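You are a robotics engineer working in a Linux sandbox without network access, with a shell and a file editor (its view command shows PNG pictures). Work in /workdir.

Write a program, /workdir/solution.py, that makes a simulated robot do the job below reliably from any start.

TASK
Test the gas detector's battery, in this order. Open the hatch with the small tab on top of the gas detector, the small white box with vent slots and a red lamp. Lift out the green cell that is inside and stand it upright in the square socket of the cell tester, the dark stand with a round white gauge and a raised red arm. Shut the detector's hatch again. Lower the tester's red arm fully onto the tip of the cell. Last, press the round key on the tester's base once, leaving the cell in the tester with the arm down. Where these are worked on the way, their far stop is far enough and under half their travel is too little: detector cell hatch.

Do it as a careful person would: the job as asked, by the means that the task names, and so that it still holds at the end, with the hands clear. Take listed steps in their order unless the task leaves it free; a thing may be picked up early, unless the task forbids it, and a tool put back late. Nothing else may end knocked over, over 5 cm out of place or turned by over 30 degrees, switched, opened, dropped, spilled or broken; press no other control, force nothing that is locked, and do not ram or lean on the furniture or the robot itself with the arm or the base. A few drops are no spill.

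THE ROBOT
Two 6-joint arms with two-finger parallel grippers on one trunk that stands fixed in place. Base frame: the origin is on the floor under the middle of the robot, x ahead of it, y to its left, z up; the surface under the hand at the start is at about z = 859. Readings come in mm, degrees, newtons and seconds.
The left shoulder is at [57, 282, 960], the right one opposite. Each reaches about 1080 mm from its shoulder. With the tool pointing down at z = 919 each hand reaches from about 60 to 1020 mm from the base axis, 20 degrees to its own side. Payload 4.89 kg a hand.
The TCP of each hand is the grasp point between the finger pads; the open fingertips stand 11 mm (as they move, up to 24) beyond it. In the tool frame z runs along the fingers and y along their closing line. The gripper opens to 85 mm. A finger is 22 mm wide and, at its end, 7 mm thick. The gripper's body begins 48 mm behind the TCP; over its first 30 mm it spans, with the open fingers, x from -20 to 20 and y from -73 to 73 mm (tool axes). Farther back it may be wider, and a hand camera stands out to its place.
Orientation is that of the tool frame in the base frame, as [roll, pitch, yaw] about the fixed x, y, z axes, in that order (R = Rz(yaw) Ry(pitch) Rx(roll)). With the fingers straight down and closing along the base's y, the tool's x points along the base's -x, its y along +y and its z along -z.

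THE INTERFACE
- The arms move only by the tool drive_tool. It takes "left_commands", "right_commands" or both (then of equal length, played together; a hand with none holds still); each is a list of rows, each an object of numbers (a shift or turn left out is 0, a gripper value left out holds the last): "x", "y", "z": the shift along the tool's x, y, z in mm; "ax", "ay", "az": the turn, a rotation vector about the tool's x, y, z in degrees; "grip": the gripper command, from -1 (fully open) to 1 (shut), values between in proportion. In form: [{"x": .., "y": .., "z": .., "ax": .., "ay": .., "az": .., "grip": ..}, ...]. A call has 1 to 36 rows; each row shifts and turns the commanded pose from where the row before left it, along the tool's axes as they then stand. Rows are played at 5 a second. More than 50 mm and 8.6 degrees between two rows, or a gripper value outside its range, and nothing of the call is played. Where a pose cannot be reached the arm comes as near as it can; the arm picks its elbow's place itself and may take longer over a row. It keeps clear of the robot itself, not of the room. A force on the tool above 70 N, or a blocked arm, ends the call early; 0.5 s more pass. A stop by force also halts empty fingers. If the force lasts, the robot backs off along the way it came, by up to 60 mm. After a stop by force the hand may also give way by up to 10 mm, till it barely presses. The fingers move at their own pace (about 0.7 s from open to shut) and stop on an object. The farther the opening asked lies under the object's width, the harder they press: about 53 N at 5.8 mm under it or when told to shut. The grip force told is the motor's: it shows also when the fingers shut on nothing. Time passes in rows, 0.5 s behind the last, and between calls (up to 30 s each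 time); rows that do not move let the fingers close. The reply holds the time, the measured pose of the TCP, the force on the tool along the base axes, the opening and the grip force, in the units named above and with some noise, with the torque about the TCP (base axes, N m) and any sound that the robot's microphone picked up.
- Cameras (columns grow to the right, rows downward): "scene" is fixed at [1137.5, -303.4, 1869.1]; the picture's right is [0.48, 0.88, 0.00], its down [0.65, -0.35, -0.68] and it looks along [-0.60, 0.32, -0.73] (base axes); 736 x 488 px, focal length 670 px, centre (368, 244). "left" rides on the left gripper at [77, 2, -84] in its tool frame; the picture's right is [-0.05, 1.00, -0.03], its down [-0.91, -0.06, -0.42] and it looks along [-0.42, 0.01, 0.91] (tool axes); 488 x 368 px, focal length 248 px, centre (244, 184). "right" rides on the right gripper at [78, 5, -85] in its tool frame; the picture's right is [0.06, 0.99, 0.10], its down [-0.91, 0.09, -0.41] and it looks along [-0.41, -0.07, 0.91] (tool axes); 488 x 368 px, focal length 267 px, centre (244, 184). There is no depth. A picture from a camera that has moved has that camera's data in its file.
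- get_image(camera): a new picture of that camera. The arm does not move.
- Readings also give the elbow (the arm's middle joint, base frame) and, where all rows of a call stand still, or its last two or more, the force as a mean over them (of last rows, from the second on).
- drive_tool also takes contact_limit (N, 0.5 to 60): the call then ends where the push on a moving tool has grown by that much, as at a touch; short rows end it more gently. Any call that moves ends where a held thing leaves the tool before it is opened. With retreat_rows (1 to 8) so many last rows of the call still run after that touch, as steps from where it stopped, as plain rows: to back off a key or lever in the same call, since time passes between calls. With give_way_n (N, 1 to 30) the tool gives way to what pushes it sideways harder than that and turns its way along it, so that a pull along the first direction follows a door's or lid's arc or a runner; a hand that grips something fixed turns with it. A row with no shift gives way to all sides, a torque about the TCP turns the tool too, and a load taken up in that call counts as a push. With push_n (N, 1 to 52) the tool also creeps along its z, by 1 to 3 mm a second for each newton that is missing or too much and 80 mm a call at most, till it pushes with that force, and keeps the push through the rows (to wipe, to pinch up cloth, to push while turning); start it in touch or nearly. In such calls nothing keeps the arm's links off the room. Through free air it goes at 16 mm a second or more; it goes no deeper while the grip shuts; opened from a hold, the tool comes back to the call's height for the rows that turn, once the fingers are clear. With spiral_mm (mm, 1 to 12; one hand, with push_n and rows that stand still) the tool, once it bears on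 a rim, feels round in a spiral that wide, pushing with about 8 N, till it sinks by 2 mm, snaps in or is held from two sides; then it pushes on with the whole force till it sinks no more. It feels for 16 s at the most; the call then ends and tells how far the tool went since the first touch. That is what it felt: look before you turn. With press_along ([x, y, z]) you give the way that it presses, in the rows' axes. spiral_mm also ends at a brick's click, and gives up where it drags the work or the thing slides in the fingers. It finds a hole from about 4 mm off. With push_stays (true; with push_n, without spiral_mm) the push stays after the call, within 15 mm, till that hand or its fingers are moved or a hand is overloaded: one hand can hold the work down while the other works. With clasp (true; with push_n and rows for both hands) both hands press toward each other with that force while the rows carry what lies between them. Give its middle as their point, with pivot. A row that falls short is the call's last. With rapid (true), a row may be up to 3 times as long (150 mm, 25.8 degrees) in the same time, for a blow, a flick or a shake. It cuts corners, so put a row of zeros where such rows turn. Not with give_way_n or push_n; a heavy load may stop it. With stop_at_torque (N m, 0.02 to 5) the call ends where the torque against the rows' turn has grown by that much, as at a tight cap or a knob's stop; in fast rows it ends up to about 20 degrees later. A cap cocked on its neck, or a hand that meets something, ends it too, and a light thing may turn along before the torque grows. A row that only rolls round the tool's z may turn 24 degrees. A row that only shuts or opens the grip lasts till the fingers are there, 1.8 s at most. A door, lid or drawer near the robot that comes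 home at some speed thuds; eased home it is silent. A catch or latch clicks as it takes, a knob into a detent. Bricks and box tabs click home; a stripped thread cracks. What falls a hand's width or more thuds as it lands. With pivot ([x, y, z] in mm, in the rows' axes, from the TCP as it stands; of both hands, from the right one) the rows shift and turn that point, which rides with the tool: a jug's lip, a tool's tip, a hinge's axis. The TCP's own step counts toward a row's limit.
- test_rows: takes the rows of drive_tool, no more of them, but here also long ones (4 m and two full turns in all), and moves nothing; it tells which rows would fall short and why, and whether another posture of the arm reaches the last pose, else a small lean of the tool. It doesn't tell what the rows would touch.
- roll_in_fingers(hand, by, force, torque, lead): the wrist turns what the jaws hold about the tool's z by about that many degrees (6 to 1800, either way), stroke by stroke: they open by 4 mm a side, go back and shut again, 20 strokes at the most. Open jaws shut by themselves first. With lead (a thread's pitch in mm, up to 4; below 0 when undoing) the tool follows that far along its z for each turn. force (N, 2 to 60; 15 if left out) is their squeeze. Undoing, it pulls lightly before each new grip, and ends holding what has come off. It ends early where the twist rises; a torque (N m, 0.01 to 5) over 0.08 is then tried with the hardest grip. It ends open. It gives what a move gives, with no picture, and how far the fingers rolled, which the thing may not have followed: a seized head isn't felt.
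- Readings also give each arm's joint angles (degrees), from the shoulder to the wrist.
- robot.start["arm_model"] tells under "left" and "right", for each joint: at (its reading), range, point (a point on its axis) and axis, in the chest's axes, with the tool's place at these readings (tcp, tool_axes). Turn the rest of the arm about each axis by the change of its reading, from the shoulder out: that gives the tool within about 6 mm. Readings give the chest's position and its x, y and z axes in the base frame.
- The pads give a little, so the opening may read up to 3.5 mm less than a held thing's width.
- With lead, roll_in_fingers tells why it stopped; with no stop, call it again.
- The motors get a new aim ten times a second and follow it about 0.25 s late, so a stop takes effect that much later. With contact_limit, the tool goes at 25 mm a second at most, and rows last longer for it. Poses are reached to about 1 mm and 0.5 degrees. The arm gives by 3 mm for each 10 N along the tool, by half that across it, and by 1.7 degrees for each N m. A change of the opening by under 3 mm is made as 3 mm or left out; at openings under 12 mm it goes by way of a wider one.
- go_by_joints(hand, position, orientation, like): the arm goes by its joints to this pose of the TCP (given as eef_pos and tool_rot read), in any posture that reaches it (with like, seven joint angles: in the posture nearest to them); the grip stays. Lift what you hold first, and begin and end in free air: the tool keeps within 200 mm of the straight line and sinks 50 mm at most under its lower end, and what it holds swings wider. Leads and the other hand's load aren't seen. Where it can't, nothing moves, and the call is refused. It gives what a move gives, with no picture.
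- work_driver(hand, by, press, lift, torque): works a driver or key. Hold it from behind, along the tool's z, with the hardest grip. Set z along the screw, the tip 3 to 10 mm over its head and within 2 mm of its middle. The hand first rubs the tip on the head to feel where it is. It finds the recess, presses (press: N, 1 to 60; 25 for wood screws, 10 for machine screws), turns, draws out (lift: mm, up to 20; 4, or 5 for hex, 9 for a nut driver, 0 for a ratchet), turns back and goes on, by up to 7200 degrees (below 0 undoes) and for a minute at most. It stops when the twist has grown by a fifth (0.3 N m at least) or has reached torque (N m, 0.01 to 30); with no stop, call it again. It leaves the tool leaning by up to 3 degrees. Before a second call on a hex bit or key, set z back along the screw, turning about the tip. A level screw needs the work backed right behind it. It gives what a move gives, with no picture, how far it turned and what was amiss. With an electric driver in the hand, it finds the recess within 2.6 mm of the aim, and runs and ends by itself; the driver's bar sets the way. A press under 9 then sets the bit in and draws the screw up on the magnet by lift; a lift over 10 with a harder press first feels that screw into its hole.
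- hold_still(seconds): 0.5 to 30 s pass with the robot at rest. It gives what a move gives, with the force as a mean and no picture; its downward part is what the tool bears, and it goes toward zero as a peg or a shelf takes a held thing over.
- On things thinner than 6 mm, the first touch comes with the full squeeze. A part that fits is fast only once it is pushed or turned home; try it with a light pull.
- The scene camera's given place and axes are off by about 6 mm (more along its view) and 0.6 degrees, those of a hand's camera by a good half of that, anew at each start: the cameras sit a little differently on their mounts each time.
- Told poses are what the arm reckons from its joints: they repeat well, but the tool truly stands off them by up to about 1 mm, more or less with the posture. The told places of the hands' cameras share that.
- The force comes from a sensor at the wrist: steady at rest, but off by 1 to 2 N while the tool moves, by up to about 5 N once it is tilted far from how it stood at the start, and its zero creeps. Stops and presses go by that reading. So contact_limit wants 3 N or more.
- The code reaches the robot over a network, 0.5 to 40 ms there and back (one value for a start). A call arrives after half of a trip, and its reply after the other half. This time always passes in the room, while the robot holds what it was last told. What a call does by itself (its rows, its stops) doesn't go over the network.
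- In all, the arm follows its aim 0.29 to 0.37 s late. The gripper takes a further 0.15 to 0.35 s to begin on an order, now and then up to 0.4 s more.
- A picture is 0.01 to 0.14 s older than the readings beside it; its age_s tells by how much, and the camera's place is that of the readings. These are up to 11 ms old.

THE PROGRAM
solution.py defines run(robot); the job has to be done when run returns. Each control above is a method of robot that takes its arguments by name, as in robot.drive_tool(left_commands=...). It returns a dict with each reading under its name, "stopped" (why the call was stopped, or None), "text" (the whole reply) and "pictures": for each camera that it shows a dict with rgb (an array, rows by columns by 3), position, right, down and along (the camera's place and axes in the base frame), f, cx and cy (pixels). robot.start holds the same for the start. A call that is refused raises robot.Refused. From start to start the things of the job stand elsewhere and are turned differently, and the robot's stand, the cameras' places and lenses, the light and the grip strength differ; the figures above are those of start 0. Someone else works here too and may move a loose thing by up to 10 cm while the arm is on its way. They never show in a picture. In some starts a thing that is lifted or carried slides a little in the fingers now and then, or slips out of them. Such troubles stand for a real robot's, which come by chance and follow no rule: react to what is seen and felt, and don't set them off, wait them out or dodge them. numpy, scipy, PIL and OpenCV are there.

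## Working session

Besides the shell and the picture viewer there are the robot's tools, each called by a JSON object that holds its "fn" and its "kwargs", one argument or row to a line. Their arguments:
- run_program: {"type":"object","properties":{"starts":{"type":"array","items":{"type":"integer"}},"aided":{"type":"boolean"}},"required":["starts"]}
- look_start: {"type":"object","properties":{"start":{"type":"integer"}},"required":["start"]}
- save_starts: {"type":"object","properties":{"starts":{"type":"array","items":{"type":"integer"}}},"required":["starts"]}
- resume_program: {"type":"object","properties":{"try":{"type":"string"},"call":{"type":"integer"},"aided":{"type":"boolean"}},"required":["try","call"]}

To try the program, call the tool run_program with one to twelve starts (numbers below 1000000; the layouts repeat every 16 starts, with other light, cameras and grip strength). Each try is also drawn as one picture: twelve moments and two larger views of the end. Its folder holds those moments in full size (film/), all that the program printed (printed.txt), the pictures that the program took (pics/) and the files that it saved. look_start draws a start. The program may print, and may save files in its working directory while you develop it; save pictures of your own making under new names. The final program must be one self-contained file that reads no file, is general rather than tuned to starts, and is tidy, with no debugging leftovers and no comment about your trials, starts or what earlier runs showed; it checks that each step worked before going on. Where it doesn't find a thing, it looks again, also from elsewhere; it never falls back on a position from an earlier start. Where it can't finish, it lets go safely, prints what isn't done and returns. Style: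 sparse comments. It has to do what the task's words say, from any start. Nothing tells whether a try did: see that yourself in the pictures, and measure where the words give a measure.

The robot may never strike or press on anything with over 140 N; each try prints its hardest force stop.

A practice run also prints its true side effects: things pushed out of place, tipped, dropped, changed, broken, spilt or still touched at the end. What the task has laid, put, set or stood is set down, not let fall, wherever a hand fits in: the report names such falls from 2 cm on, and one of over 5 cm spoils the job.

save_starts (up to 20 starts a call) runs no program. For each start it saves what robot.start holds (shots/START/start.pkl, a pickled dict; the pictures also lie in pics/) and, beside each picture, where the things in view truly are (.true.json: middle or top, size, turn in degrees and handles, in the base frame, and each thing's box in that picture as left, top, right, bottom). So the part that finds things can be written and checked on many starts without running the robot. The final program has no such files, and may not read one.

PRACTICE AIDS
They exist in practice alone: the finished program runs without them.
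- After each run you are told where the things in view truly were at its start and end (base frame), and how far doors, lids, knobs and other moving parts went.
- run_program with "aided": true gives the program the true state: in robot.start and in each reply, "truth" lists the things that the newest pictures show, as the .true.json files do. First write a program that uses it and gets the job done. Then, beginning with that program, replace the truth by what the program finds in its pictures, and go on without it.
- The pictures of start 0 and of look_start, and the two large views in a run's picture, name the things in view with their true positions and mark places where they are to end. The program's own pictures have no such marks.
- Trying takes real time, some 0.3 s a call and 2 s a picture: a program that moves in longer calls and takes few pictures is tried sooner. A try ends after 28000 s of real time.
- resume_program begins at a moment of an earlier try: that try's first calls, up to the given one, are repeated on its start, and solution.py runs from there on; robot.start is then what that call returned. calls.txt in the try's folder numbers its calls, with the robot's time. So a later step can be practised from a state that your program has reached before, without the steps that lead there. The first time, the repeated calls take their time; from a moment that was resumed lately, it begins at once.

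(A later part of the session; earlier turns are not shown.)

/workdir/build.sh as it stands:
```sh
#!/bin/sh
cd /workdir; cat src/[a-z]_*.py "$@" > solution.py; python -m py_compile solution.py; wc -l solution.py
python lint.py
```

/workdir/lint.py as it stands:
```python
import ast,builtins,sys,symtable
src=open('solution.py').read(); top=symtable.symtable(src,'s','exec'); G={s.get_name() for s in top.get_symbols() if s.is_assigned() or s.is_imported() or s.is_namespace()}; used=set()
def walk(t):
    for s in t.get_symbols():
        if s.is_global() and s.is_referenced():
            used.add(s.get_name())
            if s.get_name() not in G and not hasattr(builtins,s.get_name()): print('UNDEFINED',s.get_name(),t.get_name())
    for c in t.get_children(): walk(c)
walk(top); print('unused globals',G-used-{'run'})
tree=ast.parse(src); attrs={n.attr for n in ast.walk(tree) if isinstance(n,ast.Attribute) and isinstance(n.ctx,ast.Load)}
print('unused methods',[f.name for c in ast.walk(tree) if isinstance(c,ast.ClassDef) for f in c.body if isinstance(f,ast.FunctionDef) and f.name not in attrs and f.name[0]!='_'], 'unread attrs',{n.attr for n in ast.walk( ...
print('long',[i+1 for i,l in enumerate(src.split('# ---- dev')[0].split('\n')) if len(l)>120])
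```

{"fn": "run_program", "kwargs": {
  "starts": [4808,4809,4810,4811,4812,4813,4814,4815]
}}

```text
start 4808: the program ran to its end; ended at 278 s after 217 calls; force stops 0; side effects: none; picture: runs/058_start4808/film.png
truly, at the start (base frame, mm): detector cell hatch middle [394.0, 16.0, 829.0], turned to -0.0 degrees (shut 0.0, open 130.0); tester bay top [425.0, -124.0, 772.0], turned -97.0 degrees; tester contact arm middle [430.0, -86.0, 844.0], turned to 112.4 degrees (shut 0.0, open 120.0); cell test key middle [419.0, -171.0, 775.0], slid to -0.0 (shut 0.0, open 3.0); ink pad middle [587.0, 105.0, 763.0], turned -84.0 degrees; door key card middle [525.0, -459.0, 758.0], turned -89.0 degrees; door key card middle [586.0, -457.0, 758.0], turned -85.0 degrees; cell tester middle [447.0, -145.0, 803.0], turned -97.0 degrees; detector test key middle [398.0, 73.0, 841.0], slid to -0.0 (shut 0.0, open 3.0); cleaned stamp middle [505.0, 18.0, 790.0], turned -91.0 degrees; door key card middle [650.0, -455.0, 758.0], turned -87.0 degrees; wrapped lavender soap middle [531.0, -557.0, 766.0], turned 94.0 degrees; wrapped lavender soap middle [590.0, -555.0, 766.0], turned -85.0 degrees; guest shower gel bottle middle [534.0, -616.0, 794.0], turned -88.0 degrees; guest shower gel bottle middle [583.0, -615.0, 794.0], turned -85.0 degrees; gas detector middle [396.0, 52.0, 798.0], turned -94.0 degrees
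truly, at the end (base frame, mm): detector cell hatch middle [393.0, 14.0, 829.0], turned to -0.0 degrees (shut 0.0, open 130.0); rechargeable cell middle [426.0, -124.0, 795.0], turned 4.0 degrees; tester bay top [427.0, -124.0, 772.0], turned -97.0 degrees; tester contact arm middle [427.0, -118.0, 822.0], turned to -0.0 degrees (shut 0.0, open 120.0); cell test key middle [421.0, -171.0, 775.0], slid to -0.0 (shut 0.0, open 3.0); cell tester middle [448.0, -145.0, 803.0], turned -97.0 degrees; detector test key middle [396.0, 71.0, 841.0], slid to -0.0 (shut 0.0, open 3.0); gas detector middle [395.0, 50.0, 798.0], turned -94.0 degrees; changeover card middle [530.0, -80.0, 758.0], turned -83.0 degrees; cleaned stamp middle [505.0, 18.0, 790.0], turned -91.0 degrees; ink pad middle [587.0, 105.0, 763.0], turned -84.0 degrees; cotton guest napkin middle [685.0, 678.0, 809.0], its own corners [[823.0, 519.0, 809.0], [804.0, 839.0, 811.0], [556.0, 832.0, 810.0], [575.0, 511.0, 810.0]], 100% lying open; door key card middle [525.0, -459.0, 758.0], turned -89.0 degrees; charger contact bar middle [802.0, -209.0, 824.0], turned to -0.0 degrees (shut 0.0, open 110.0); door key card middle [586.0, -457.0, 758.0], turned -85.0 degrees
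truly, parts that move: detector cell hatch turns from 0 (shut) to 130 (open) degrees: -0 at the start, -0 to 130 on the way, -0 at the end; tester contact arm turns from 0 (shut) to 120 (open) degrees: 112.4 at the start, -0 to 112.4 on the way, -0 at the end; cell test key slides from 0 (shut) to 3 (open) mm: -0 at the start, -0 to 2.8 on the way, -0 at the end; detector test key slides from 0 (shut) to 3 (open) mm: -0 at the start, -0 to -0 on the way, -0 at the end; card write key slides from 0 (shut) to 3 (open) mm: -0 at the start, -0 to -0 on the way, -0 at the end; charger contact bar turns from 0 (shut) to 110 (open) degrees: -0 at the start, -0 to -0 on the way, -0 at the end
The cell has been tested.

start 4809: the program ran to its end; ended at 265 s after 206 calls; force stops 0; side effects: none; picture: runs/058_start4809/film.png
truly, at the start (base frame, mm): detector cell hatch middle [483.0, 42.0, 846.0], turned to -0.0 degrees (shut 0.0, open 130.0); tester bay top [494.0, -108.0, 789.0], turned -102.0 degrees; tester contact arm middle [502.0, -68.0, 859.0], turned to 120.0 degrees (shut 0.0, open 120.0); cell test key middle [484.0, -153.0, 793.0], slid to -0.0 (shut 0.0, open 3.0); detector test key middle [476.0, 98.0, 858.0], slid to -0.0 (shut 0.0, open 3.0); ink pad middle [682.0, 110.0, 782.0], turned -89.0 degrees; cleaned stamp middle [592.0, 31.0, 808.0], turned -96.0 degrees; gas detector middle [478.0, 78.0, 816.0], turned -82.0 degrees; door key card middle [705.0, -440.0, 777.0], turned -91.0 degrees; door key card middle [638.0, -438.0, 777.0], turned -89.0 degrees; card write key middle [836.0, -449.0, 813.0], slid to -0.0 (shut 0.0, open 3.0); door key card middle [578.0, -435.0, 777.0], turned -93.0 degrees; wrapped lavender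 soap middle [635.0, -533.0, 784.0], turned -89.0 degrees; guest shower gel bottle middle [624.0, -591.0, 816.0], turned -90.0 degrees; guest shower gel bottle middle [573.0, -589.0, 816.0], turned -92.0 degrees; wrapped lavender soap middle [575.0, -531.0, 784.0], turned -91.0 degrees
truly, at the end (base frame, mm): detector cell hatch middle [483.0, 39.0, 846.0], turned to -0.0 degrees (shut 0.0, open 130.0); rechargeable cell middle [493.0, -106.0, 813.0], turned 0.0 degrees; tester bay top [494.0, -107.0, 789.0], turned -103.0 degrees; tester contact arm middle [495.0, -102.0, 839.0], turned to -0.0 degrees (shut 0.0, open 120.0); cell test key middle [484.0, -153.0, 793.0], slid to -0.0 (shut 0.0, open 3.0); cell tester middle [513.0, -130.0, 821.0], turned -103.0 degrees; detector test key middle [476.0, 95.0, 858.0], slid to -0.0 (shut 0.0, open 3.0); changeover card middle [611.0, -66.0, 777.0], turned -88.0 degrees; gas detector middle [478.0, 75.0, 816.0], turned -82.0 degrees; cleaned stamp middle [592.0, 31.0, 808.0], turned -96.0 degrees; ink pad middle [682.0, 110.0, 782.0], turned -89.0 degrees; door key card middle [578.0, -435.0, 777.0], turned -93.0 degrees; door key card middle [638.0, -438.0, 777.0], turned -89.0 degrees; charger contact bar middle [879.0, -212.0, 842.0], turned to -0.0 degrees (shut 0.0, open 110.0)
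truly, parts that move: detector cell hatch turns from 0 (shut) to 130 (open) degrees: -0 at the start, -0 to 130 on the way, -0 at the end; tester contact arm turns from 0 (shut) to 120 (open) degrees: 120 at the start, -0 to 120 on the way, -0 at the end; cell test key slides from 0 (shut) to 3 (open) mm: -0 at the start, -0 to 2.8 on the way, -0 at the end; detector test key slides from 0 (shut) to 3 (open) mm: -0 at the start, -0 to -0 on the way, -0 at the end; card write key slides from 0 (shut) to 3 (open) mm: -0 at the start, -0 to -0 on the way, -0 at the end; flat number dial turns from 0 (shut) to 180 (open) degrees: 60 at the start, 60 to 60 on the way, 60 at the end; charger contact bar turns from 0 (shut) to 110 (open) degrees: -0 at the start, -0 to -0 on the way, -0 at the end
The cell has been tested.

start 4810: the program ran to its end; ended at 263 s after 220 calls; force stops 0; side effects: none; picture: runs/058_start4810/film.png
truly, at the start (base frame, mm): detector cell hatch middle [445.0, 78.0, 861.0], turned to -0.0 degrees (shut 0.0, open 130.0); tester bay top [489.0, -79.0, 804.0], turned -74.0 degrees; tester contact arm middle [478.0, -40.0, 874.0], turned to 120.0 degrees (shut 0.0, open 120.0); cell test key middle [502.0, -124.0, 807.0], slid to -0.0 (shut 0.0, open 3.0); detector test key middle [458.0, 134.0, 873.0], slid to -0.0 (shut 0.0, open 3.0); cell tester middle [517.0, -90.0, 835.0], turned -74.0 degrees; gas detector middle [453.0, 114.0, 830.0], turned -103.0 degrees; door key card middle [623.0, -396.0, 791.0], turned -85.0 degrees; changeover card middle [606.0, -23.0, 791.0], turned -80.0 degrees; cleaned stamp middle [574.0, 73.0, 822.0], turned -88.0 degrees; door key card middle [684.0, -390.0, 791.0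], turned -82.0 degrees; ink pad middle [656.0, 164.0, 796.0], turned -81.0 degrees; door key card middle [752.0, -384.0, 791.0], turned -84.0 degrees; wrapped lavender soap middle [633.0, -493.0, 798.0], turned 97.0 degrees; charger contact bar middle [898.0, -132.0, 856.0], turned to -0.0 degrees (shut 0.0, open 110.0); wrapped lavender soap middle [694.0, -486.0, 798.0], turned -82.0 degrees
truly, at the end (base frame, mm): detector cell hatch middle [443.0, 73.0, 861.0], turned to -0.0 degrees (shut 0.0, open 130.0); rechargeable cell middle [488.0, -80.0, 827.0], turned 28.0 degrees; tester bay top [489.0, -79.0, 804.0], turned -74.0 degrees; tester contact arm middle [488.0, -74.0, 854.0], turned to -0.0 degrees (shut 0.0, open 120.0); cell test key middle [502.0, -125.0, 807.0], slid to -0.0 (shut 0.0, open 3.0); cell tester middle [517.0, -90.0, 835.0], turned -74.0 degrees; detector test key middle [456.0, 129.0, 873.0], slid to -0.0 (shut 0.0, open 3.0); changeover card middle [606.0, -23.0, 791.0], turned -80.0 degrees; gas detector middle [452.0, 109.0, 830.0], turned -103.0 degrees; cleaned stamp middle [574.0, 73.0, 822.0], turned -88.0 degrees; ink pad middle [656.0, 164.0, 796.0], turned -81.0 degrees; door key card middle [623.0, -396.0, 791.0], turned -85.0 degrees; door key card middle [684.0, -390.0, 791.0], turned -82.0 degrees
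truly, parts that move: detector cell hatch turns from 0 (shut) to 130 (open) degrees: -0 at the start, -0 to 130 on the way, -0 at the end; tester contact arm turns from 0 (shut) to 120 (open) degrees: 120 at the start, -0 to 120 on the way, -0 at the end; cell test key slides from 0 (shut) to 3 (open) mm: -0 at the start, -0 to 2.8 on the way, -0 at the end; detector test key slides from 0 (shut) to 3 (open) mm: -0 at the start, -0 to -0 on the way, -0 at the end; charger contact bar turns from 0 (shut) to 110 (open) degrees: -0 at the start, -0 to -0 on the way, -0 at the end
The cell has been tested.

start 4811: the program ran to its end; ended at 266 s after 200 calls; force stops 0; side effects: none; picture: runs/058_start4811/film.png
truly, at the start (base frame, mm): detector cell hatch middle [458.0, 98.0, 968.0], turned to -0.0 degrees (shut 0.0, open 130.0); tester bay top [469.0, -72.0, 902.0], turned -95.0 degrees; tester contact arm middle [473.0, -26.0, 983.0], turned to 120.0 degrees (shut 0.0, open 120.0); cell test key middle [464.0, -126.0, 907.0], slid to -0.0 (shut 0.0, open 3.0); detector test key middle [466.0, 164.0, 982.0], slid to -0.0 (shut 0.0, open 3.0); cell tester middle [495.0, -95.0, 939.0], turned -95.0 degrees; gas detector middle [463.0, 140.0, 933.0], turned -97.0 degrees; cleaned stamp middle [582.0, 82.0, 924.0], turned -91.0 degrees; changeover card middle [611.0, -29.0, 888.0], turned -83.0 degrees; ink pad middle [677.0, 180.0, 894.0], turned -84.0 degrees; door key card middle [605.0, -455.0, 888.0], turned -89.0 degrees; door key card middle [675.0, -453.0, 888.0], turned -85.0 degrees; charger contact bar middle [923.0, -173.0, 963.0], turned to -0.0 degrees (shut 0.0, open 110.0)
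truly, at the end (base frame, mm): detector cell hatch middle [457.0, 94.0, 968.0], turned to -0.0 degrees (shut 0.0, open 130.0); rechargeable cell middle [470.0, -73.0, 930.0], turned 7.0 degrees; tester bay top [469.0, -73.0, 903.0], turned -95.0 degrees; tester contact arm middle [470.0, -66.0, 960.0], turned to -0.0 degrees (shut 0.0, open 120.0); cell test key middle [464.0, -126.0, 907.0], slid to -0.0 (shut 0.0, open 3.0); cell tester middle [495.0, -95.0, 939.0], turned -95.0 degrees; detector test key middle [466.0, 159.0, 982.0], slid to -0.0 (shut 0.0, open 3.0); gas detector middle [463.0, 136.0, 933.0], turned -97.0 degrees; changeover card middle [611.0, -29.0, 888.0], turned -83.0 degrees; cleaned stamp middle [582.0, 82.0, 924.0], turned -91.0 degrees; ink pad middle [677.0, 180.0, 894.0], turned -84.0 degrees
truly, parts that move: detector cell hatch turns from 0 (shut) to 130 (open) degrees: -0 at the start, -0 to 130 on the way, -0 at the end; tester contact arm turns from 0 (shut) to 120 (open) degrees: 120 at the start, -0 to 120 on the way, -0 at the end; cell test key slides from 0 (shut) to 3 (open) mm: -0 at the start, -0 to 3.2 on the way, -0 at the end; detector test key slides from 0 (shut) to 3 (open) mm: -0 at the start, -0 to -0 on the way, -0 at the end; charger contact bar turns from 0 (shut) to 110 (open) degrees: -0 at the start, -0 to -0 on the way, -0 at the end
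The cell has been tested.

start 4812: the program ran to its end; ended at 268 s after 216 calls; force stops 1, the hardest at 70 N; side effects: none; picture: runs/058_start4812/film.png
truly, at the start (base frame, mm): detector cell hatch middle [436.0, 82.0, 949.0], turned to -0.0 degrees (shut 0.0, open 130.0); tester bay top [427.0, -71.0, 890.0], turned -83.0 degrees; tester contact arm middle [422.0, -31.0, 963.0], turned to 115.4 degrees (shut 0.0, open 120.0); cell test key middle [432.0, -118.0, 894.0], slid to -0.0 (shut 0.0, open 3.0); cell tester middle [453.0, -86.0, 923.0], turned -83.0 degrees; detector test key middle [450.0, 139.0, 961.0], slid to -0.0 (shut 0.0, open 3.0); door key card middle [534.0, -411.0, 878.0], turned -93.0 degrees; door key card middle [597.0, -414.0, 878.0], turned -89.0 degrees; gas detector middle [445.0, 118.0, 917.0], turned -104.0 degrees; changeover card middle [565.0, -20.0, 877.0], turned -87.0 degrees; door key card middle [659.0, -416.0, 878.0], turned -91.0 degrees; cleaned stamp middle [546.0, 84.0, 910.0], turned -95.0 degrees; charger contact bar middle [827.0, -171.0, 944.0], turned to -0.0 degrees (shut 0.0, open 110.0); wrapped lavender soap middle [593.0, -515.0, 901.0], turned -89.0 degrees; ink pad middle [633.0, 169.0, 883.0], turned -88.0 degrees; wrapped lavender soap middle [535.0, -514.0, 884.0], turned -90.0 degrees
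truly, at the end (base frame, mm): detector cell hatch middle [436.0, 78.0, 949.0], turned to -0.0 degrees (shut 0.0, open 130.0); rechargeable cell middle [426.0, -70.0, 915.0], turned 22.0 degrees; tester bay top [427.0, -70.0, 890.0], turned -83.0 degrees; tester contact arm middle [426.0, -65.0, 941.0], turned to -0.0 degrees (shut 0.0, open 120.0); cell test key middle [432.0, -118.0, 894.0], slid to -0.0 (shut 0.0, open 3.0); cell tester middle [453.0, -86.0, 923.0], turned -83.0 degrees; detector test key middle [449.0, 134.0, 961.0], slid to -0.0 (shut 0.0, open 3.0); changeover card middle [565.0, -20.0, 877.0], turned -87.0 degrees; gas detector middle [444.0, 114.0, 917.0], turned -104.0 degrees; cleaned stamp middle [546.0, 84.0, 910.0], turned -95.0 degrees; door key card middle [534.0, -411.0, 878.0], turned -93.0 degrees; ink pad middle [633.0, 169.0, 883.0], turned -88.0 degrees; door key card middle [597.0, -414.0, 878.0], turned -89.0 degrees; charger contact bar middle [827.0, -171.0, 944.0], turned to -0.0 degrees (shut 0.0, open 110.0)
truly, parts that move: detector cell hatch turns from 0 (shut) to 130 (open) degrees: -0 at the start, -0 to 130 on the way, -0 at the end; tester contact arm turns from 0 (shut) to 120 (open) degrees: 115.4 at the start, -0 to 115.5 on the way, -0 at the end; cell test key slides from 0 (shut) to 3 (open) mm: -0 at the start, -0 to 2.9 on the way, -0 at the end; detector test key slides from 0 (shut) to 3 (open) mm: -0 at the start, -0 to -0 on the way, -0 at the end; charger contact bar turns from 0 (shut) to 110 (open) degrees: -0 at the start, -0 to -0 on the way, -0 at the end; card write key slides from 0 (shut) to 3 (open) mm: -0 at the start, -0 to -0 on the way, -0 at the end; soaps drawer slides from 0 (shut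) to 354 (open) mm: 0 at the start, 0 to 0 on the way, 0 at the end
The cell has been tested.

start 4813: the program ran to its end; ended at 249 s after 199 calls; force stops 0; side effects: none; picture: runs/058_start4813/film.png
truly, at the start (base frame, mm): detector cell hatch middle [363.0, 130.0, 861.0], turned to -0.0 degrees (shut 0.0, open 130.0); tester bay top [381.0, 0.0, 805.0], turned -82.0 degrees; tester contact arm middle [376.0, 39.0, 874.0], turned to 115.8 degrees (shut 0.0, open 120.0); cell test key middle [387.0, -45.0, 808.0], slid to -0.0 (shut 0.0, open 3.0); cell tester middle [407.0, -14.0, 836.0], turned -82.0 degrees; charger contact bar middle [759.0, -91.0, 857.0], turned to -0.0 degrees (shut 0.0, open 110.0); changeover card middle [498.0, 37.0, 792.0], turned -84.0 degrees; door key card middle [549.0, -329.0, 792.0], turned -86.0 degrees; door key card middle [489.0, -330.0, 792.0], turned -89.0 degrees; door key card middle [610.0, -328.0, 792.0], turned -88.0 degrees; cell charger middle [762.0, -91.0, 810.0], turned -87.0 degrees; card write key middle [732.0, -328.0, 828.0], slid to -0.0 (shut 0.0, open 3.0); ink pad middle [555.0, 216.0, 798.0], turned -85.0 degrees; key card coder middle [771.0, -275.0, 808.0], turned -87.0 degrees; detector test key middle [378.0, 185.0, 873.0], slid to -0.0 (shut 0.0, open 3.0); cleaned stamp middle [475.0, 132.0, 823.0], turned -92.0 degrees
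truly, at the end (base frame, mm): detector cell hatch middle [364.0, 130.0, 861.0], turned to -0.0 degrees (shut 0.0, open 130.0); rechargeable cell middle [382.0, 1.0, 828.0], turned 20.0 degrees; tester bay top [381.0, 0.0, 805.0], turned -82.0 degrees; tester contact arm middle [380.0, 6.0, 854.0], turned to -0.0 degrees (shut 0.0, open 120.0); cell test key middle [387.0, -45.0, 808.0], slid to -0.0 (shut 0.0, open 3.0); cell tester middle [407.0, -14.0, 836.0], turned -82.0 degrees; detector test key middle [379.0, 184.0, 873.0], slid to -0.0 (shut 0.0, open 3.0); gas detector middle [373.0, 165.0, 831.0], turned -105.0 degrees; changeover card middle [498.0, 37.0, 792.0], turned -84.0 degrees; cleaned stamp middle [475.0, 132.0, 823.0], turned -92.0 degrees; ink pad middle [555.0, 216.0, 798.0], turned -85.0 degrees; door key card middle [489.0, -330.0, 792.0], turned -89.0 degrees; charger contact bar middle [759.0, -91.0, 857.0], turned to -0.0 degrees (shut 0.0, open 110.0); cotton guest napkin middle [651.0, 783.0, 802.0], its own corners [[785.0, 626.0, 801.0], [769.0, 940.0, 803.0], [527.0, 936.0, 802.0], [542.0, 622.0, 802.0]], 100% lying open; door key card middle [549.0, -329.0, 792.0], turned -86.0 degrees
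truly, parts that move: detector cell hatch turns from 0 (shut) to 130 (open) degrees: -0 at the start, -0 to 130 on the way, -0 at the end; tester contact arm turns from 0 (shut) to 120 (open) degrees: 115.8 at the start, -0 to 115.8 on the way, -0 at the end; cell test key slides from 0 (shut) to 3 (open) mm: -0 at the start, -0 to 2.8 on the way, -0 at the end; charger contact bar turns from 0 (shut) to 110 (open) degrees: -0 at the start, -0 to -0 on the way, -0 at the end; card write key slides from 0 (shut) to 3 (open) mm: -0 at the start, -0 to -0 on the way, -0 at the end; detector test key slides from 0 (shut) to 3 (open) mm: -0 at the start, -0 to -0 on the way, -0 at the end; soaps drawer slides from 0 (shut) to 344 (open) mm: 0 at the start, 0 to 0 on the way, 0 at the end
The cell has been tested.

start 4814: the program ran to its end; ended at 264 s after 215 calls; force stops 0; side effects: none; picture: runs/058_start4814/film.png
truly, at the start (base frame, mm): detector cell hatch middle [481.0, 104.0, 955.0], turned to -0.0 degrees (shut 0.0, open 130.0); tester bay top [481.0, -74.0, 892.0], turned -79.0 degrees; tester contact arm middle [473.0, -32.0, 970.0], turned to 114.0 degrees (shut 0.0, open 120.0); cell test key middle [491.0, -125.0, 896.0], slid to -0.0 (shut 0.0, open 3.0); cell tester middle [511.0, -88.0, 927.0], turned -79.0 degrees; detector test key middle [506.0, 162.0, 968.0], slid to -0.0 (shut 0.0, open 3.0); changeover card middle [634.0, -27.0, 878.0], turned -91.0 degrees; gas detector middle [497.0, 141.0, 921.0], turned -113.0 degrees; cleaned stamp middle [621.0, 82.0, 913.0], turned -99.0 degrees; door key card middle [572.0, -431.0, 878.0], turned -97.0 degrees; door key card middle [639.0, -438.0, 878.0], turned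 -93.0 degrees; door key card middle [707.0, -445.0, 878.0], turned -95.0 degrees; charger contact bar middle [906.0, -205.0, 950.0], turned to -0.0 degrees (shut 0.0, open 110.0); ink pad middle [722.0, 163.0, 884.0], turned -92.0 degrees
truly, at the end (base frame, mm): detector cell hatch middle [480.0, 101.0, 955.0], turned to -0.0 degrees (shut 0.0, open 130.0); rechargeable cell middle [481.0, -73.0, 918.0], turned 5.0 degrees; tester bay top [481.0, -74.0, 892.0], turned -79.0 degrees; tester contact arm middle [480.0, -68.0, 947.0], turned to -0.0 degrees (shut 0.0, open 120.0); cell test key middle [491.0, -125.0, 896.0], slid to -0.0 (shut 0.0, open 3.0); cell tester middle [511.0, -88.0, 927.0], turned -79.0 degrees; changeover card middle [634.0, -27.0, 878.0], turned -91.0 degrees; detector test key middle [505.0, 159.0, 968.0], slid to -0.0 (shut 0.0, open 3.0); gas detector middle [496.0, 138.0, 921.0], turned -113.0 degrees; cleaned stamp middle [621.0, 82.0, 913.0], turned -99.0 degrees; ink pad middle [722.0, 163.0, 884.0], turned -92.0 degrees
truly, parts that move: detector cell hatch turns from 0 (shut) to 130 (open) degrees: -0 at the start, -0 to 130 on the way, -0 at the end; tester contact arm turns from 0 (shut) to 120 (open) degrees: 114 at the start, -0 to 114 on the way, -0 at the end; cell test key slides from 0 (shut) to 3 (open) mm: -0 at the start, -0 to 3.1 on the way, -0 at the end; detector test key slides from 0 (shut) to 3 (open) mm: -0 at the start, -0 to -0 on the way, -0 at the end; charger contact bar turns from 0 (shut) to 110 (open) degrees: -0 at the start, -0 to -0 on the way, -0 at the end; soaps drawer slides from 0 (shut) to 386 (open) mm: 0 at the start, 0 to 0 on the way, 0 at the end
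The cell has been tested.

start 4815: the program ran to its end; ended at 258 s after 210 calls; force stops 0; side effects: none; picture: runs/058_start4815/film.png
truly, at the start (base frame, mm): detector cell hatch middle [436.0, 124.0, 944.0], turned to -0.0 degrees (shut 0.0, open 130.0); rechargeable cell middle [438.0, 132.0, 926.0], turned 75.0 degrees; tester bay top [474.0, -30.0, 887.0], turned -79.0 degrees; tester contact arm middle [466.0, 7.0, 958.0], turned to 111.8 degrees (shut 0.0, open 120.0); cell test key middle [483.0, -76.0, 891.0], slid to -0.0 (shut 0.0, open 3.0); cell tester middle [500.0, -43.0, 919.0], turned -79.0 degrees; detector test key middle [451.0, 179.0, 956.0], slid to -0.0 (shut 0.0, open 3.0); ink pad middle [642.0, 205.0, 879.0], turned -85.0 degrees; key safe door middle [886.0, 523.0, 1252.0], turned to 0.0 degrees (shut 0.0, open 100.0); door key card middle [579.0, -347.0, 875.0], turned -89.0 degrees; gas detector middle [446.0, 159.0, 913.0], turned -105.0 degrees; door key card middle [640.0, -346.0, 875.0], turned -85.0 degrees; cleaned stamp middle [562.0, 121.0, 906.0], turned -92.0 degrees; changeover card middle [586.0, 24.0, 874.0], turned -84.0 degrees; door key card middle [701.0, -344.0, 875.0], turned -87.0 degrees; wrapped lavender soap middle [585.0, -444.0, 882.0], turned -87.0 degrees
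truly, at the end (base frame, mm): detector cell hatch middle [436.0, 121.0, 944.0], turned to -0.0 degrees (shut 0.0, open 130.0); rechargeable cell middle [474.0, -30.0, 911.0], turned 24.0 degrees; tester bay top [473.0, -30.0, 887.0], turned -79.0 degrees; tester contact arm middle [472.0, -25.0, 937.0], turned to -0.0 degrees (shut 0.0, open 120.0); cell test key middle [482.0, -76.0, 891.0], slid to -0.0 (shut 0.0, open 3.0); cell tester middle [500.0, -43.0, 919.0], turned -79.0 degrees; detector test key middle [451.0, 176.0, 956.0], slid to -0.0 (shut 0.0, open 3.0); changeover card middle [586.0, 24.0, 874.0], turned -84.0 degrees; gas detector middle [445.0, 157.0, 913.0], turned -105.0 degrees; cleaned stamp middle [562.0, 121.0, 906.0], turned -92.0 degrees; ink pad middle [642.0, 205.0, 879.0], turned -85.0 degrees; shampoo drawer middle [496.0, 32.0, 720.0], slid to 0.0 (shut 0.0, open 346.0); door key card middle [579.0, -347.0, 875.0], turned -89.0 degrees; door key card middle [640.0, -346.0, 875.0], turned -85.0 degrees; charger contact bar middle [850.0, -103.0, 940.0], turned to -0.0 degrees (shut 0.0, open 110.0)
truly, parts that move: detector cell hatch turns from 0 (shut) to 130 (open) degrees: -0 at the start, -0 to 130 on the way, -0 at the end; tester contact arm turns from 0 (shut) to 120 (open) degrees: 111.8 at the start, -0 to 111.9 on the way, -0 at the end; cell test key slides from 0 (shut) to 3 (open) mm: -0 at the start, -0 to 2.8 on the way, -0 at the end; detector test key slides from 0 (shut) to 3 (open) mm: -0 at the start, -0 to -0 on the way, -0 at the end; key safe door turns from 0 (shut) to 100 (open) degrees: 0 at the start, 0 to 0 on the way, 0 at the end; charger contact bar turns from 0 (shut) to 110 (open) degrees: -0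 at the start, -0 to -0 on the way, -0 at the end; shampoo drawer slides from 0 (shut) to 346 (open) mm: 0 at the start, 0 to 0 on the way, 0 at the end; soaps drawer slides from 0 (shut) to 346 (open) mm: 0 at the start, 0 to 0 on the way, 0 at the end
The cell has been tested.
```

View /workdir/runs/057_start4801/film.png

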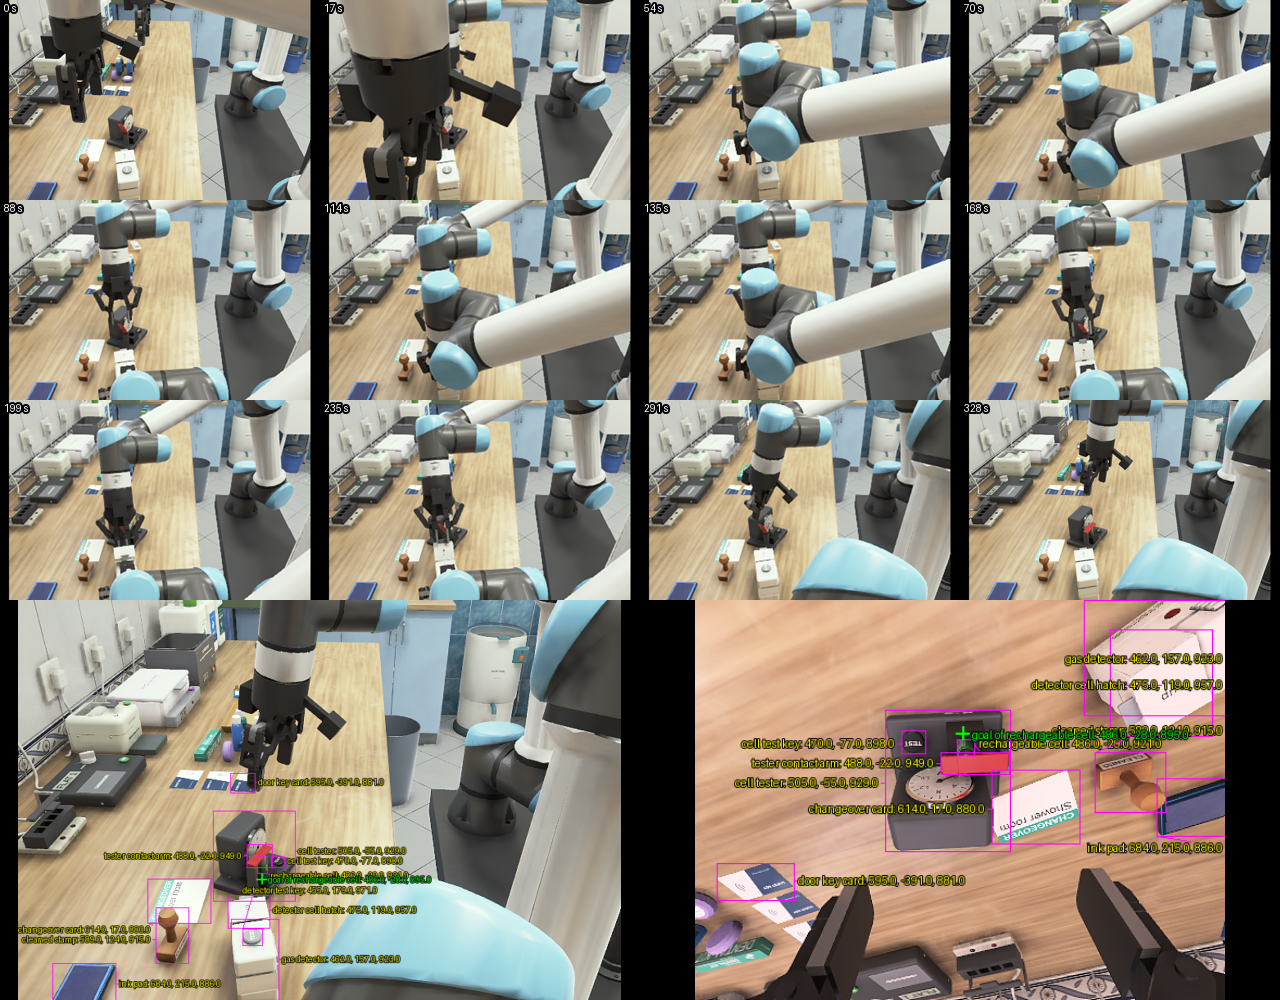

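View /workdir/runs/058_start4812/film.png

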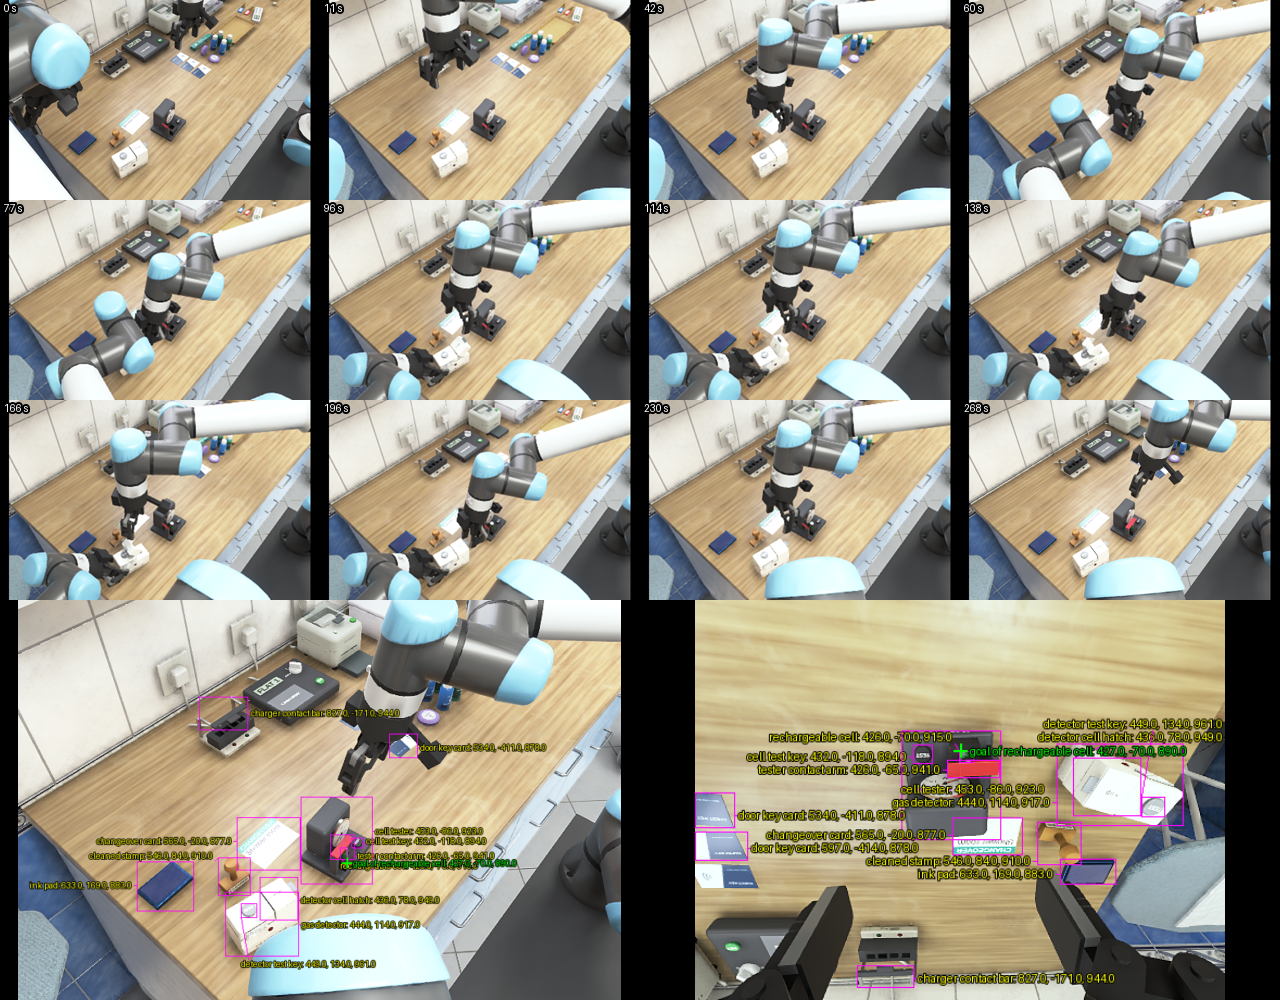

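```bash
cd /workdir && python - <<'E'
for r in ('057_start4801','058_start4812','058_start4808'):
    L=[l.split() for l in open(f'runs/{r}/calls.txt')]
    p=0; out=[]
    for l in L:
        t=float(l[1])
        if l[3]=='drive_tool': out.append(f"{l[0]}:{t-p:.1f}")
        elif l[3]=='get_image': out.append('P')
        p=t
    print(r,' '.join(out),'\n')
E
md5sum solution.py runs/058_start4815/solution.py
```

```text
057_start4801 P P P 4:1.8 5:1.0 P 7:1.9 P 10:2.3 P 13:2.1 P 16:2.6 P 19:2.3 P 22:2.1 P 25:2.0 P 29:1.8 30:2.7 P 32:1.2 33:3.1 34:2.2 35:1.7 36:1.8 37:1.5 38:0.8 39:0.9 40:0.9 41:0.9 42:0.9 43:0.9 44:0.9 45:0.9 46:0.9 47:0.9 48:0.9 49:0.9 50:1.0 51:1.5 52:1.3 53:0.9 54:2.1 55:1.1 56:2.1 57:3.3 58:2.3 60:2.3 P 63:2.1 P 65:3.0 66:1.1 67:2.4 70:1.3 71:2.3 P 73:2.0 74:3.0 75:2.2 76:1.9 77:1.7 78:1.7 79:0.9 80:0.9 81:0.9 82:0.9 83:0.9 84:0.9 85:0.9 86:0.9 87:0.8 88:0.9 89:0.9 90:0.9 91:0.9 92:0.9 93:2.0 94:1.1 95:1.5 96:1.1 97:2.1 98:3.3 99:2.4 101:2.3 P 104:2.1 P 107:1.8 108:0.9 109:1.5 110:1.7 111:2.9 112:1.4 113:0.9 115:2.3 P 118:2.1 P 121:1.1 122:0.9 123:1.5 124:1.5 125:2.9 126:2.3 127:0.9 129:2.7 P 132:2.1 P 135:2.1 P 138:2.1 P 141:2.0 142:4.1 143:1.5 144:1.9 145:1.5 147:4.1 P 149:2.8 150:0.9 151:2.7 P 153:1.7 154:1.7 156:1.7 P 159:1.9 P 162:2.7 P 165:2.0 P 168:2.1 169:0.9 170:1.5 171:1.7 172:2.9 173:1.7 174:0.9 176:2.3 P 179:2.1 P 182:1.7 183:0.9 184:1.5 185:1.9 186:2.9 187:1.5 188:0.9 190:2.5 P 193:2.1 P 196:1.8 197:0.9 198:1.2 199:0.9 200:0.9 201:0.9 202:0.9 203:0.9 204:0.9 205:0.9 206:0.9 207:0.8 208:0.9 209:1.2 210:1.3 212:2.3 P 215:2.1 P 217:2.9 218:1.1 219:2.5 221:4.1 P 223:2.9 224:4.5 225:0.9 226:0.9 227:0.9 228:1.3 230:2.1 P 233:1.9 P 236:2.3 P 238:4.0 239:0.9 240:0.9 241:0.9 242:0.9 243:0.9 244:0.9 245:1.7 247:1.7 P 250:1.9 P 252:2.5 253:1.1 

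058_start4812 P P P 4:1.8 5:1.3 P 7:2.7 P 10:2.7 P 13:1.8 P 16:2.2 P 19:2.2 P 22:2.1 P 25:2.0 P 29:1.4 30:3.5 P 32:1.8 33:3.1 34:2.3 35:1.6 36:1.7 37:1.5 38:0.8 39:0.8 40:0.9 41:0.8 42:0.8 43:0.9 44:0.8 45:0.8 46:0.9 47:0.8 48:0.8 49:0.9 50:0.8 51:0.8 52:0.9 53:0.8 54:0.8 55:1.5 56:1.0 57:2.0 58:1.2 59:2.3 60:3.2 61:1.6 63:2.3 P 66:2.0 P 69:1.8 70:0.9 71:1.4 72:1.6 73:2.8 74:1.5 75:0.8 77:2.2 P 80:2.0 P 83:1.7 84:0.8 85:1.4 86:1.9 87:2.8 88:2.3 89:0.8 91:2.5 P 94:2.0 P 97:2.0 P 100:2.1 P 103:1.9 104:4.0 105:1.4 106:1.8 107:1.5 109:2.6 P 111:2.8 112:0.8 113:2.7 P 115:1.6 116:1.7 118:1.6 P 121:1.9 P 124:1.8 P 127:2.1 P 130:2.1 131:0.8 132:1.4 133:1.4 134:2.9 135:1.4 136:0.8 138:2.3 P 141:2.0 P 144:1.7 145:0.8 146:1.5 147:1.4 148:2.9 149:2.2 150:0.9 152:2.4 P 155:2.0 P 158:1.6 159:0.9 160:1.2 161:0.8 162:0.8 163:0.9 164:0.8 165:0.8 166:0.9 167:0.8 168:0.8 169:0.9 170:0.8 171:0.8 172:1.0 173:1.2 175:3.3 P 178:2.0 P 180:3.1 181:1.1 182:2.6 184:2.5 P 186:2.7 187:4.5 188:0.8 189:0.9 190:0.8 191:0.8 192:1.2 194:2.1 P 197:1.8 P 200:2.2 P 202:4.1 203:0.8 204:0.9 205:0.8 206:0.8 207:0.9 208:1.6 210:1.6 P 213:1.8 P 215:2.4 216:1.1 

058_start4808 P P P 4:2.5 5:1.7 P 7:1.9 P 10:2.1 P 13:1.9 P 16:2.3 P 19:2.3 P 22:2.1 P 25:2.1 P 29:1.3 30:3.1 P 32:1.9 33:3.1 34:1.7 35:1.8 36:1.8 37:1.7 38:0.9 39:0.9 40:1.0 41:0.9 42:0.9 43:0.9 44:0.9 45:0.9 46:0.9 47:0.9 48:0.9 49:0.9 50:0.9 51:0.9 52:1.6 53:1.3 54:1.7 55:1.1 56:2.1 57:3.3 58:1.7 60:2.3 P 63:2.1 P 66:1.8 67:0.9 68:1.5 69:2.4 70:2.9 71:1.7 72:0.9 74:2.3 P 77:2.1 P 80:1.8 81:0.9 82:1.4 83:1.6 84:2.9 85:2.1 86:0.9 88:2.5 P 91:2.1 P 94:2.2 P 97:2.1 P 100:3.1 P 103:1.5 P 106:1.5 P 109:1.9 P 112:3.5 113:4.1 114:1.7 115:1.9 116:1.5 118:3.3 P 120:2.8 121:0.9 122:2.7 P 124:1.7 125:1.7 127:1.8 P 130:1.9 P 133:1.9 P 136:2.1 P 139:1.6 140:0.9 141:1.5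 142:1.5 143:2.9 144:1.7 145:0.9 147:2.4 P 150:2.1 P 153:1.8 154:0.9 155:1.6 156:1.9 157:2.9 158:2.1 159:0.9 161:2.5 P 164:2.1 P 167:1.8 168:0.9 169:1.3 170:0.9 171:0.9 172:0.9 173:0.9 174:0.9 175:1.3 177:3.3 P 180:2.1 P 182:3.2 183:1.1 184:2.9 186:3.1 P 188:2.8 189:4.6 190:0.9 191:0.9 192:0.9 193:0.9 194:1.3 196:2.1 P 199:1.9 P 202:2.3 P 204:4.1 205:0.9 206:0.9 207:0.9 208:1.0 209:1.7 211:2.5 P 214:1.9 P 216:2.4 217:1.1 

f7e272f4fda99415a1b9d1903aa37a41  solution.py
f7e272f4fda99415a1b9d1903aa37a41  runs/058_start4815/solution.py
```

```bash
cd /workdir && cat > solution.py <<'E'
def run(robot):
    s = robot.start
    print({k: s.get(k) for k in ("clock", "stopped", "heard", "left_ft_force", "left_width", "left_eef_pos", "right_ft_force", "right_width", "right_eef_pos")})
E
```

```text
(no output)
```

{"fn": "resume_program", "kwargs": {
  "try": "057_start4801",
  "call": 49
}}

```text
start 4801: the program ran to its end; ended at 75 s after 0 calls; force stops 0; side effects: detector is still touched; detector hatch is still touched; detector does not stay where it was left; cell1 does not stay where it was left; picture: runs/059_start4801/film.png
truly, at the start (base frame, mm): detector cell hatch middle [471.0, 124.0, 957.0], turned to -0.0 degrees (shut 0.0, open 130.0); tester bay top [486.0, -28.0, 895.0], turned -108.0 degrees; tester contact arm middle [499.0, 15.0, 971.0], turned to 120.0 degrees (shut 0.0, open 120.0); cell test key middle [470.0, -77.0, 898.0], slid to -0.0 (shut 0.0, open 3.0); detector test key middle [452.0, 184.0, 971.0], slid to -0.0 (shut 0.0, open 3.0); cell tester middle [505.0, -55.0, 929.0], turned -108.0 degrees; gas detector middle [459.0, 163.0, 923.0], turned -72.0 degrees; cleaned stamp middle [589.0, 124.0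, 915.0], turned -93.0 degrees; changeover card middle [614.0, 17.0, 880.0], turned -85.0 degrees; ink pad middle [684.0, 215.0, 886.0], turned -86.0 degrees; door key card middle [595.0, -391.0, 881.0], turned -91.0 degrees
truly, at the end (base frame, mm): detector cell hatch middle [473.0, 123.0, 967.0], turned to 0.2 degrees (shut 0.0, open 130.0); tester bay top [486.0, -28.0, 895.0], turned -108.0 degrees; tester contact arm middle [499.0, 15.0, 971.0], turned to 120.0 degrees (shut 0.0, open 120.0); cell test key middle [470.0, -77.0, 898.0], slid to -0.0 (shut 0.0, open 3.0); gas detector middle [462.0, 158.0, 929.0], turned -73.0 degrees; detector test key middle [454.0, 184.0, 974.0], slid to -0.0 (shut 0.0, open 3.0); cleaned stamp middle [589.0, 124.0, 915.0], turned -93.0 degrees; cell tester middle [505.0, -55.0, 929.0], turned -108.0 degrees; changeover card middle [614.0, 17.0, 880.0], turned -85.0 degrees; ink pad middle [684.0, 215.0, 886.0], turned -86.0 degrees
truly, parts that move: detector cell hatch turns from 0 (shut) to 130 (open) degrees: -0 at the start, -0 to 0.2 on the way, 0.2 at the end; tester contact arm turns from 0 (shut) to 120 (open) degrees: 120 at the start, 120 to 120 on the way, 120 at the end; cell test key slides from 0 (shut) to 3 (open) mm: -0 at the start, -0 to -0 on the way, -0 at the end; detector test key slides from 0 (shut) to 3 (open) mm: -0 at the start, -0 to -0 on the way, -0 at the end; charger contact bar turns from 0 (shut) to 110 (open) degrees: -0 at the start, -0 to -0 on the way, -0 at the end
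{'clock': 74.6, 'stopped': None, 'heard': None, 'left_ft_force': [-5.2, -0.3, 37.0], 'left_width': 53.5, 'left_eef_pos': [460.0, 165.2, 941.6], 'right_ft_force': [4.0, 0.6, -17.7], 'right_width': 20.3, 'right_eef_pos': [482.7, 91.5, 992.4]}
```

{"fn": "resume_program", "kwargs": {
  "try": "057_start4801",
  "call": 209
}}

```text
start 4801: the program ran to its end; ended at 274 s after 0 calls; force stops 1, the hardest at 70 N; side effects: detector is still touched; detector hatch is still touched; picture: runs/060_start4801/film.png
truly, at the start (base frame, mm): detector cell hatch middle [471.0, 124.0, 957.0], turned to -0.0 degrees (shut 0.0, open 130.0); tester bay top [486.0, -28.0, 895.0], turned -108.0 degrees; tester contact arm middle [499.0, 15.0, 971.0], turned to 120.0 degrees (shut 0.0, open 120.0); cell test key middle [470.0, -77.0, 898.0], slid to -0.0 (shut 0.0, open 3.0); detector test key middle [452.0, 184.0, 971.0], slid to -0.0 (shut 0.0, open 3.0); cell tester middle [505.0, -55.0, 929.0], turned -108.0 degrees; gas detector middle [459.0, 163.0, 923.0], turned -72.0 degrees; cleaned stamp middle [589.0, 124.0, 915.0], turned -93.0 degrees; changeover card middle [614.0, 17.0, 880.0], turned -85.0 degrees; ink pad middle [684.0, 215.0, 886.0], turned -86.0 degrees; door key card middle [595.0, -391.0, 881.0], turned -91.0 degrees
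truly, at the end (base frame, mm): detector cell hatch middle [475.0, 119.0, 957.0], turned to -0.0 degrees (shut 0.0, open 130.0); tester bay top [486.0, -28.0, 895.0], turned -108.0 degrees; tester contact arm middle [499.0, 15.0, 971.0], turned to 120.0 degrees (shut 0.0, open 120.0); cell test key middle [470.0, -77.0, 898.0], slid to -0.0 (shut 0.0, open 3.0); gas detector middle [462.0, 158.0, 923.0], turned -72.0 degrees; detector test key middle [455.0, 179.0, 971.0], slid to -0.0 (shut 0.0, open 3.0); cleaned stamp middle [589.0, 124.0, 915.0], turned -93.0 degrees; cell tester middle [505.0, -55.0, 929.0], turned -108.0 degrees; changeover card middle [614.0, 17.0, 880.0], turned -85.0 degrees; ink pad middle [684.0, 215.0, 886.0], turned -86.0 degrees
truly, parts that move: detector cell hatch turns from 0 (shut) to 130 (open) degrees: -0 at the start, -0 to 130 on the way, -0 at the end; tester contact arm turns from 0 (shut) to 120 (open) degrees: 120 at the start, 120 to 120 on the way, 120 at the end; cell test key slides from 0 (shut) to 3 (open) mm: -0 at the start, -0 to -0 on the way, -0 at the end; detector test key slides from 0 (shut) to 3 (open) mm: -0 at the start, -0 to -0 on the way, -0 at the end; charger contact bar turns from 0 (shut) to 110 (open) degrees: -0 at the start, -0 to -0 on the way, -0 at the end
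{'clock': 274.1, 'stopped': 'stopped in row 1 (right hand): the force on the tool passed its limit at 70 N (the readings are from after the stop); the commanded pose is now the measured one', 'heard': 'click', 'left_ft_force': [-0.7, 0.1, 1.0], 'left_width': 51.4, 'left_eef_pos': [447.7, 201.9, 926.6], 'right_ft_force': [0.3, -1.3, 1.3], 'right_width': 0.0, 'right_eef_pos': [480.9, 103.4, 992.3]}
```

{"fn": "resume_program", "kwargs": {
  "try": "058_start4812",
  "call": 172
}}

```text
start 4812: the program ran to its end; ended at 216 s after 0 calls; force stops 1, the hardest at 70 N; side effects: detector is still touched; detector hatch is still touched; picture: runs/061_start4812/film.png
truly, at the start (base frame, mm): detector cell hatch middle [436.0, 82.0, 949.0], turned to -0.0 degrees (shut 0.0, open 130.0); tester bay top [427.0, -71.0, 890.0], turned -83.0 degrees; tester contact arm middle [422.0, -31.0, 963.0], turned to 115.4 degrees (shut 0.0, open 120.0); cell test key middle [432.0, -118.0, 894.0], slid to -0.0 (shut 0.0, open 3.0); cell tester middle [453.0, -86.0, 923.0], turned -83.0 degrees; detector test key middle [450.0, 139.0, 961.0], slid to -0.0 (shut 0.0, open 3.0); door key card middle [534.0, -411.0, 878.0], turned -93.0 degrees; door key card middle [597.0, -414.0, 878.0], turned -89.0 degrees; gas detector middle [445.0, 118.0, 917.0], turned -104.0 degrees; changeover card middle [565.0, -20.0, 877.0], turned -87.0 degrees; door key card middle [659.0, -416.0, 878.0], turned -91.0 degrees; cleaned stamp middle [546.0, 84.0, 910.0], turned -95.0 degrees; charger contact bar middle [827.0, -171.0, 944.0], turned to -0.0 degrees (shut 0.0, open 110.0); wrapped lavender soap middle [593.0, -515.0, 901.0], turned -89.0 degrees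; ink pad middle [633.0, 169.0, 883.0], turned -88.0 degrees; wrapped lavender soap middle [535.0, -514.0, 884.0], turned -90.0 degrees
truly, at the end (base frame, mm): detector cell hatch middle [436.0, 78.0, 949.0], turned to -0.0 degrees (shut 0.0, open 130.0); rechargeable cell middle [426.0, -70.0, 915.0], turned 22.0 degrees; tester bay top [427.0, -71.0, 890.0], turned -83.0 degrees; tester contact arm middle [422.0, -31.0, 963.0], turned to 115.5 degrees (shut 0.0, open 120.0); cell test key middle [432.0, -118.0, 894.0], slid to -0.0 (shut 0.0, open 3.0); gas detector middle [444.0, 114.0, 917.0], turned -104.0 degrees; detector test key middle [449.0, 134.0, 961.0], slid to -0.0 (shut 0.0, open 3.0); cleaned stamp middle [546.0, 84.0, 910.0], turned -95.0 degrees; cell tester middle [453.0, -86.0, 923.0], turned -83.0 degrees; ink pad middle [633.0, 169.0, 883.0], turned -88.0 degrees; changeover card middle [565.0, -20.0, 877.0], turned -87.0 degrees
truly, parts that move: detector cell hatch turns from 0 (shut) to 130 (open) degrees: -0 at the start, -0 to 130 on the way, -0 at the end; tester contact arm turns from 0 (shut) to 120 (open) degrees: 115.4 at the start, 115.4 to 115.5 on the way, 115.5 at the end; cell test key slides from 0 (shut) to 3 (open) mm: -0 at the start, -0 to -0 on the way, -0 at the end; detector test key slides from 0 (shut) to 3 (open) mm: -0 at the start, -0 to -0 on the way, -0 at the end; charger contact bar turns from 0 (shut) to 110 (open) degrees: -0 at the start, -0 to -0 on the way, -0 at the end; card write key slides from 0 (shut) to 3 (open) mm: -0 at the start, -0 to -0 on the way, -0 at the end; soaps drawer slides from 0 (shut) to 354 (open) mm: 0 at the start, 0 to 0 on the way, 0 at the end
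{'clock': 216.4, 'stopped': 'stopped in row 1 (right hand): the force on the tool passed its limit at 70 N (the readings are from after the stop); the commanded pose is now the measured one', 'heard': 'click', 'left_ft_force': [1.0, 2.4, 3.5], 'left_width': 48.1, 'left_eef_pos': [455.2, 158.2, 919.3], 'right_ft_force': [-1.4, -2.2, 5.0], 'right_width': 0.0, 'right_eef_pos': [431.9, 62.8, 982.5]}
```

```bash
cd /workdir && ./build.sh && md5sum solution.py runs/058_start4815/solution.py && grep -nE "^\s*#" solution.py
```

```text
1155 solution.py
unused globals set()
unused methods [] unread attrs set()
long []
f7e272f4fda99415a1b9d1903aa37a41  solution.py
f7e272f4fda99415a1b9d1903aa37a41  runs/058_start4815/solution.py
16:# ---------------------------------------------------------------- geometry
119:# ---------------------------------------------------------------- shapes
151:# ---------------------------------------------------------------- pictures
269:# ---------------------------------------------------------------- things
470:# ---------------------------------------------------------------- the robot
604:# ---------------------------------------------------------------- getting about and looking
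777:# ---------------------------------------------------------------- the job
779:# The point that the held cell will rest on, in the tool's axes, and how the tool has to stand for that:
780:# its bearing from the tester's front and its tilt. Held without tilt, the cell lies.
783:# Where the socket is felt for: along the pads, where the cell may have slid, and across them.
822:    # -- holding the detector
901:    # -- the hatch
932:            # The left hand answers the pull and its moment, so that the detector stays flat on the bench.
1002:    # -- the cell
1095:    # -- the tester
1134:        # The key is to be pressed once, so only a sure miss is made up for.
```

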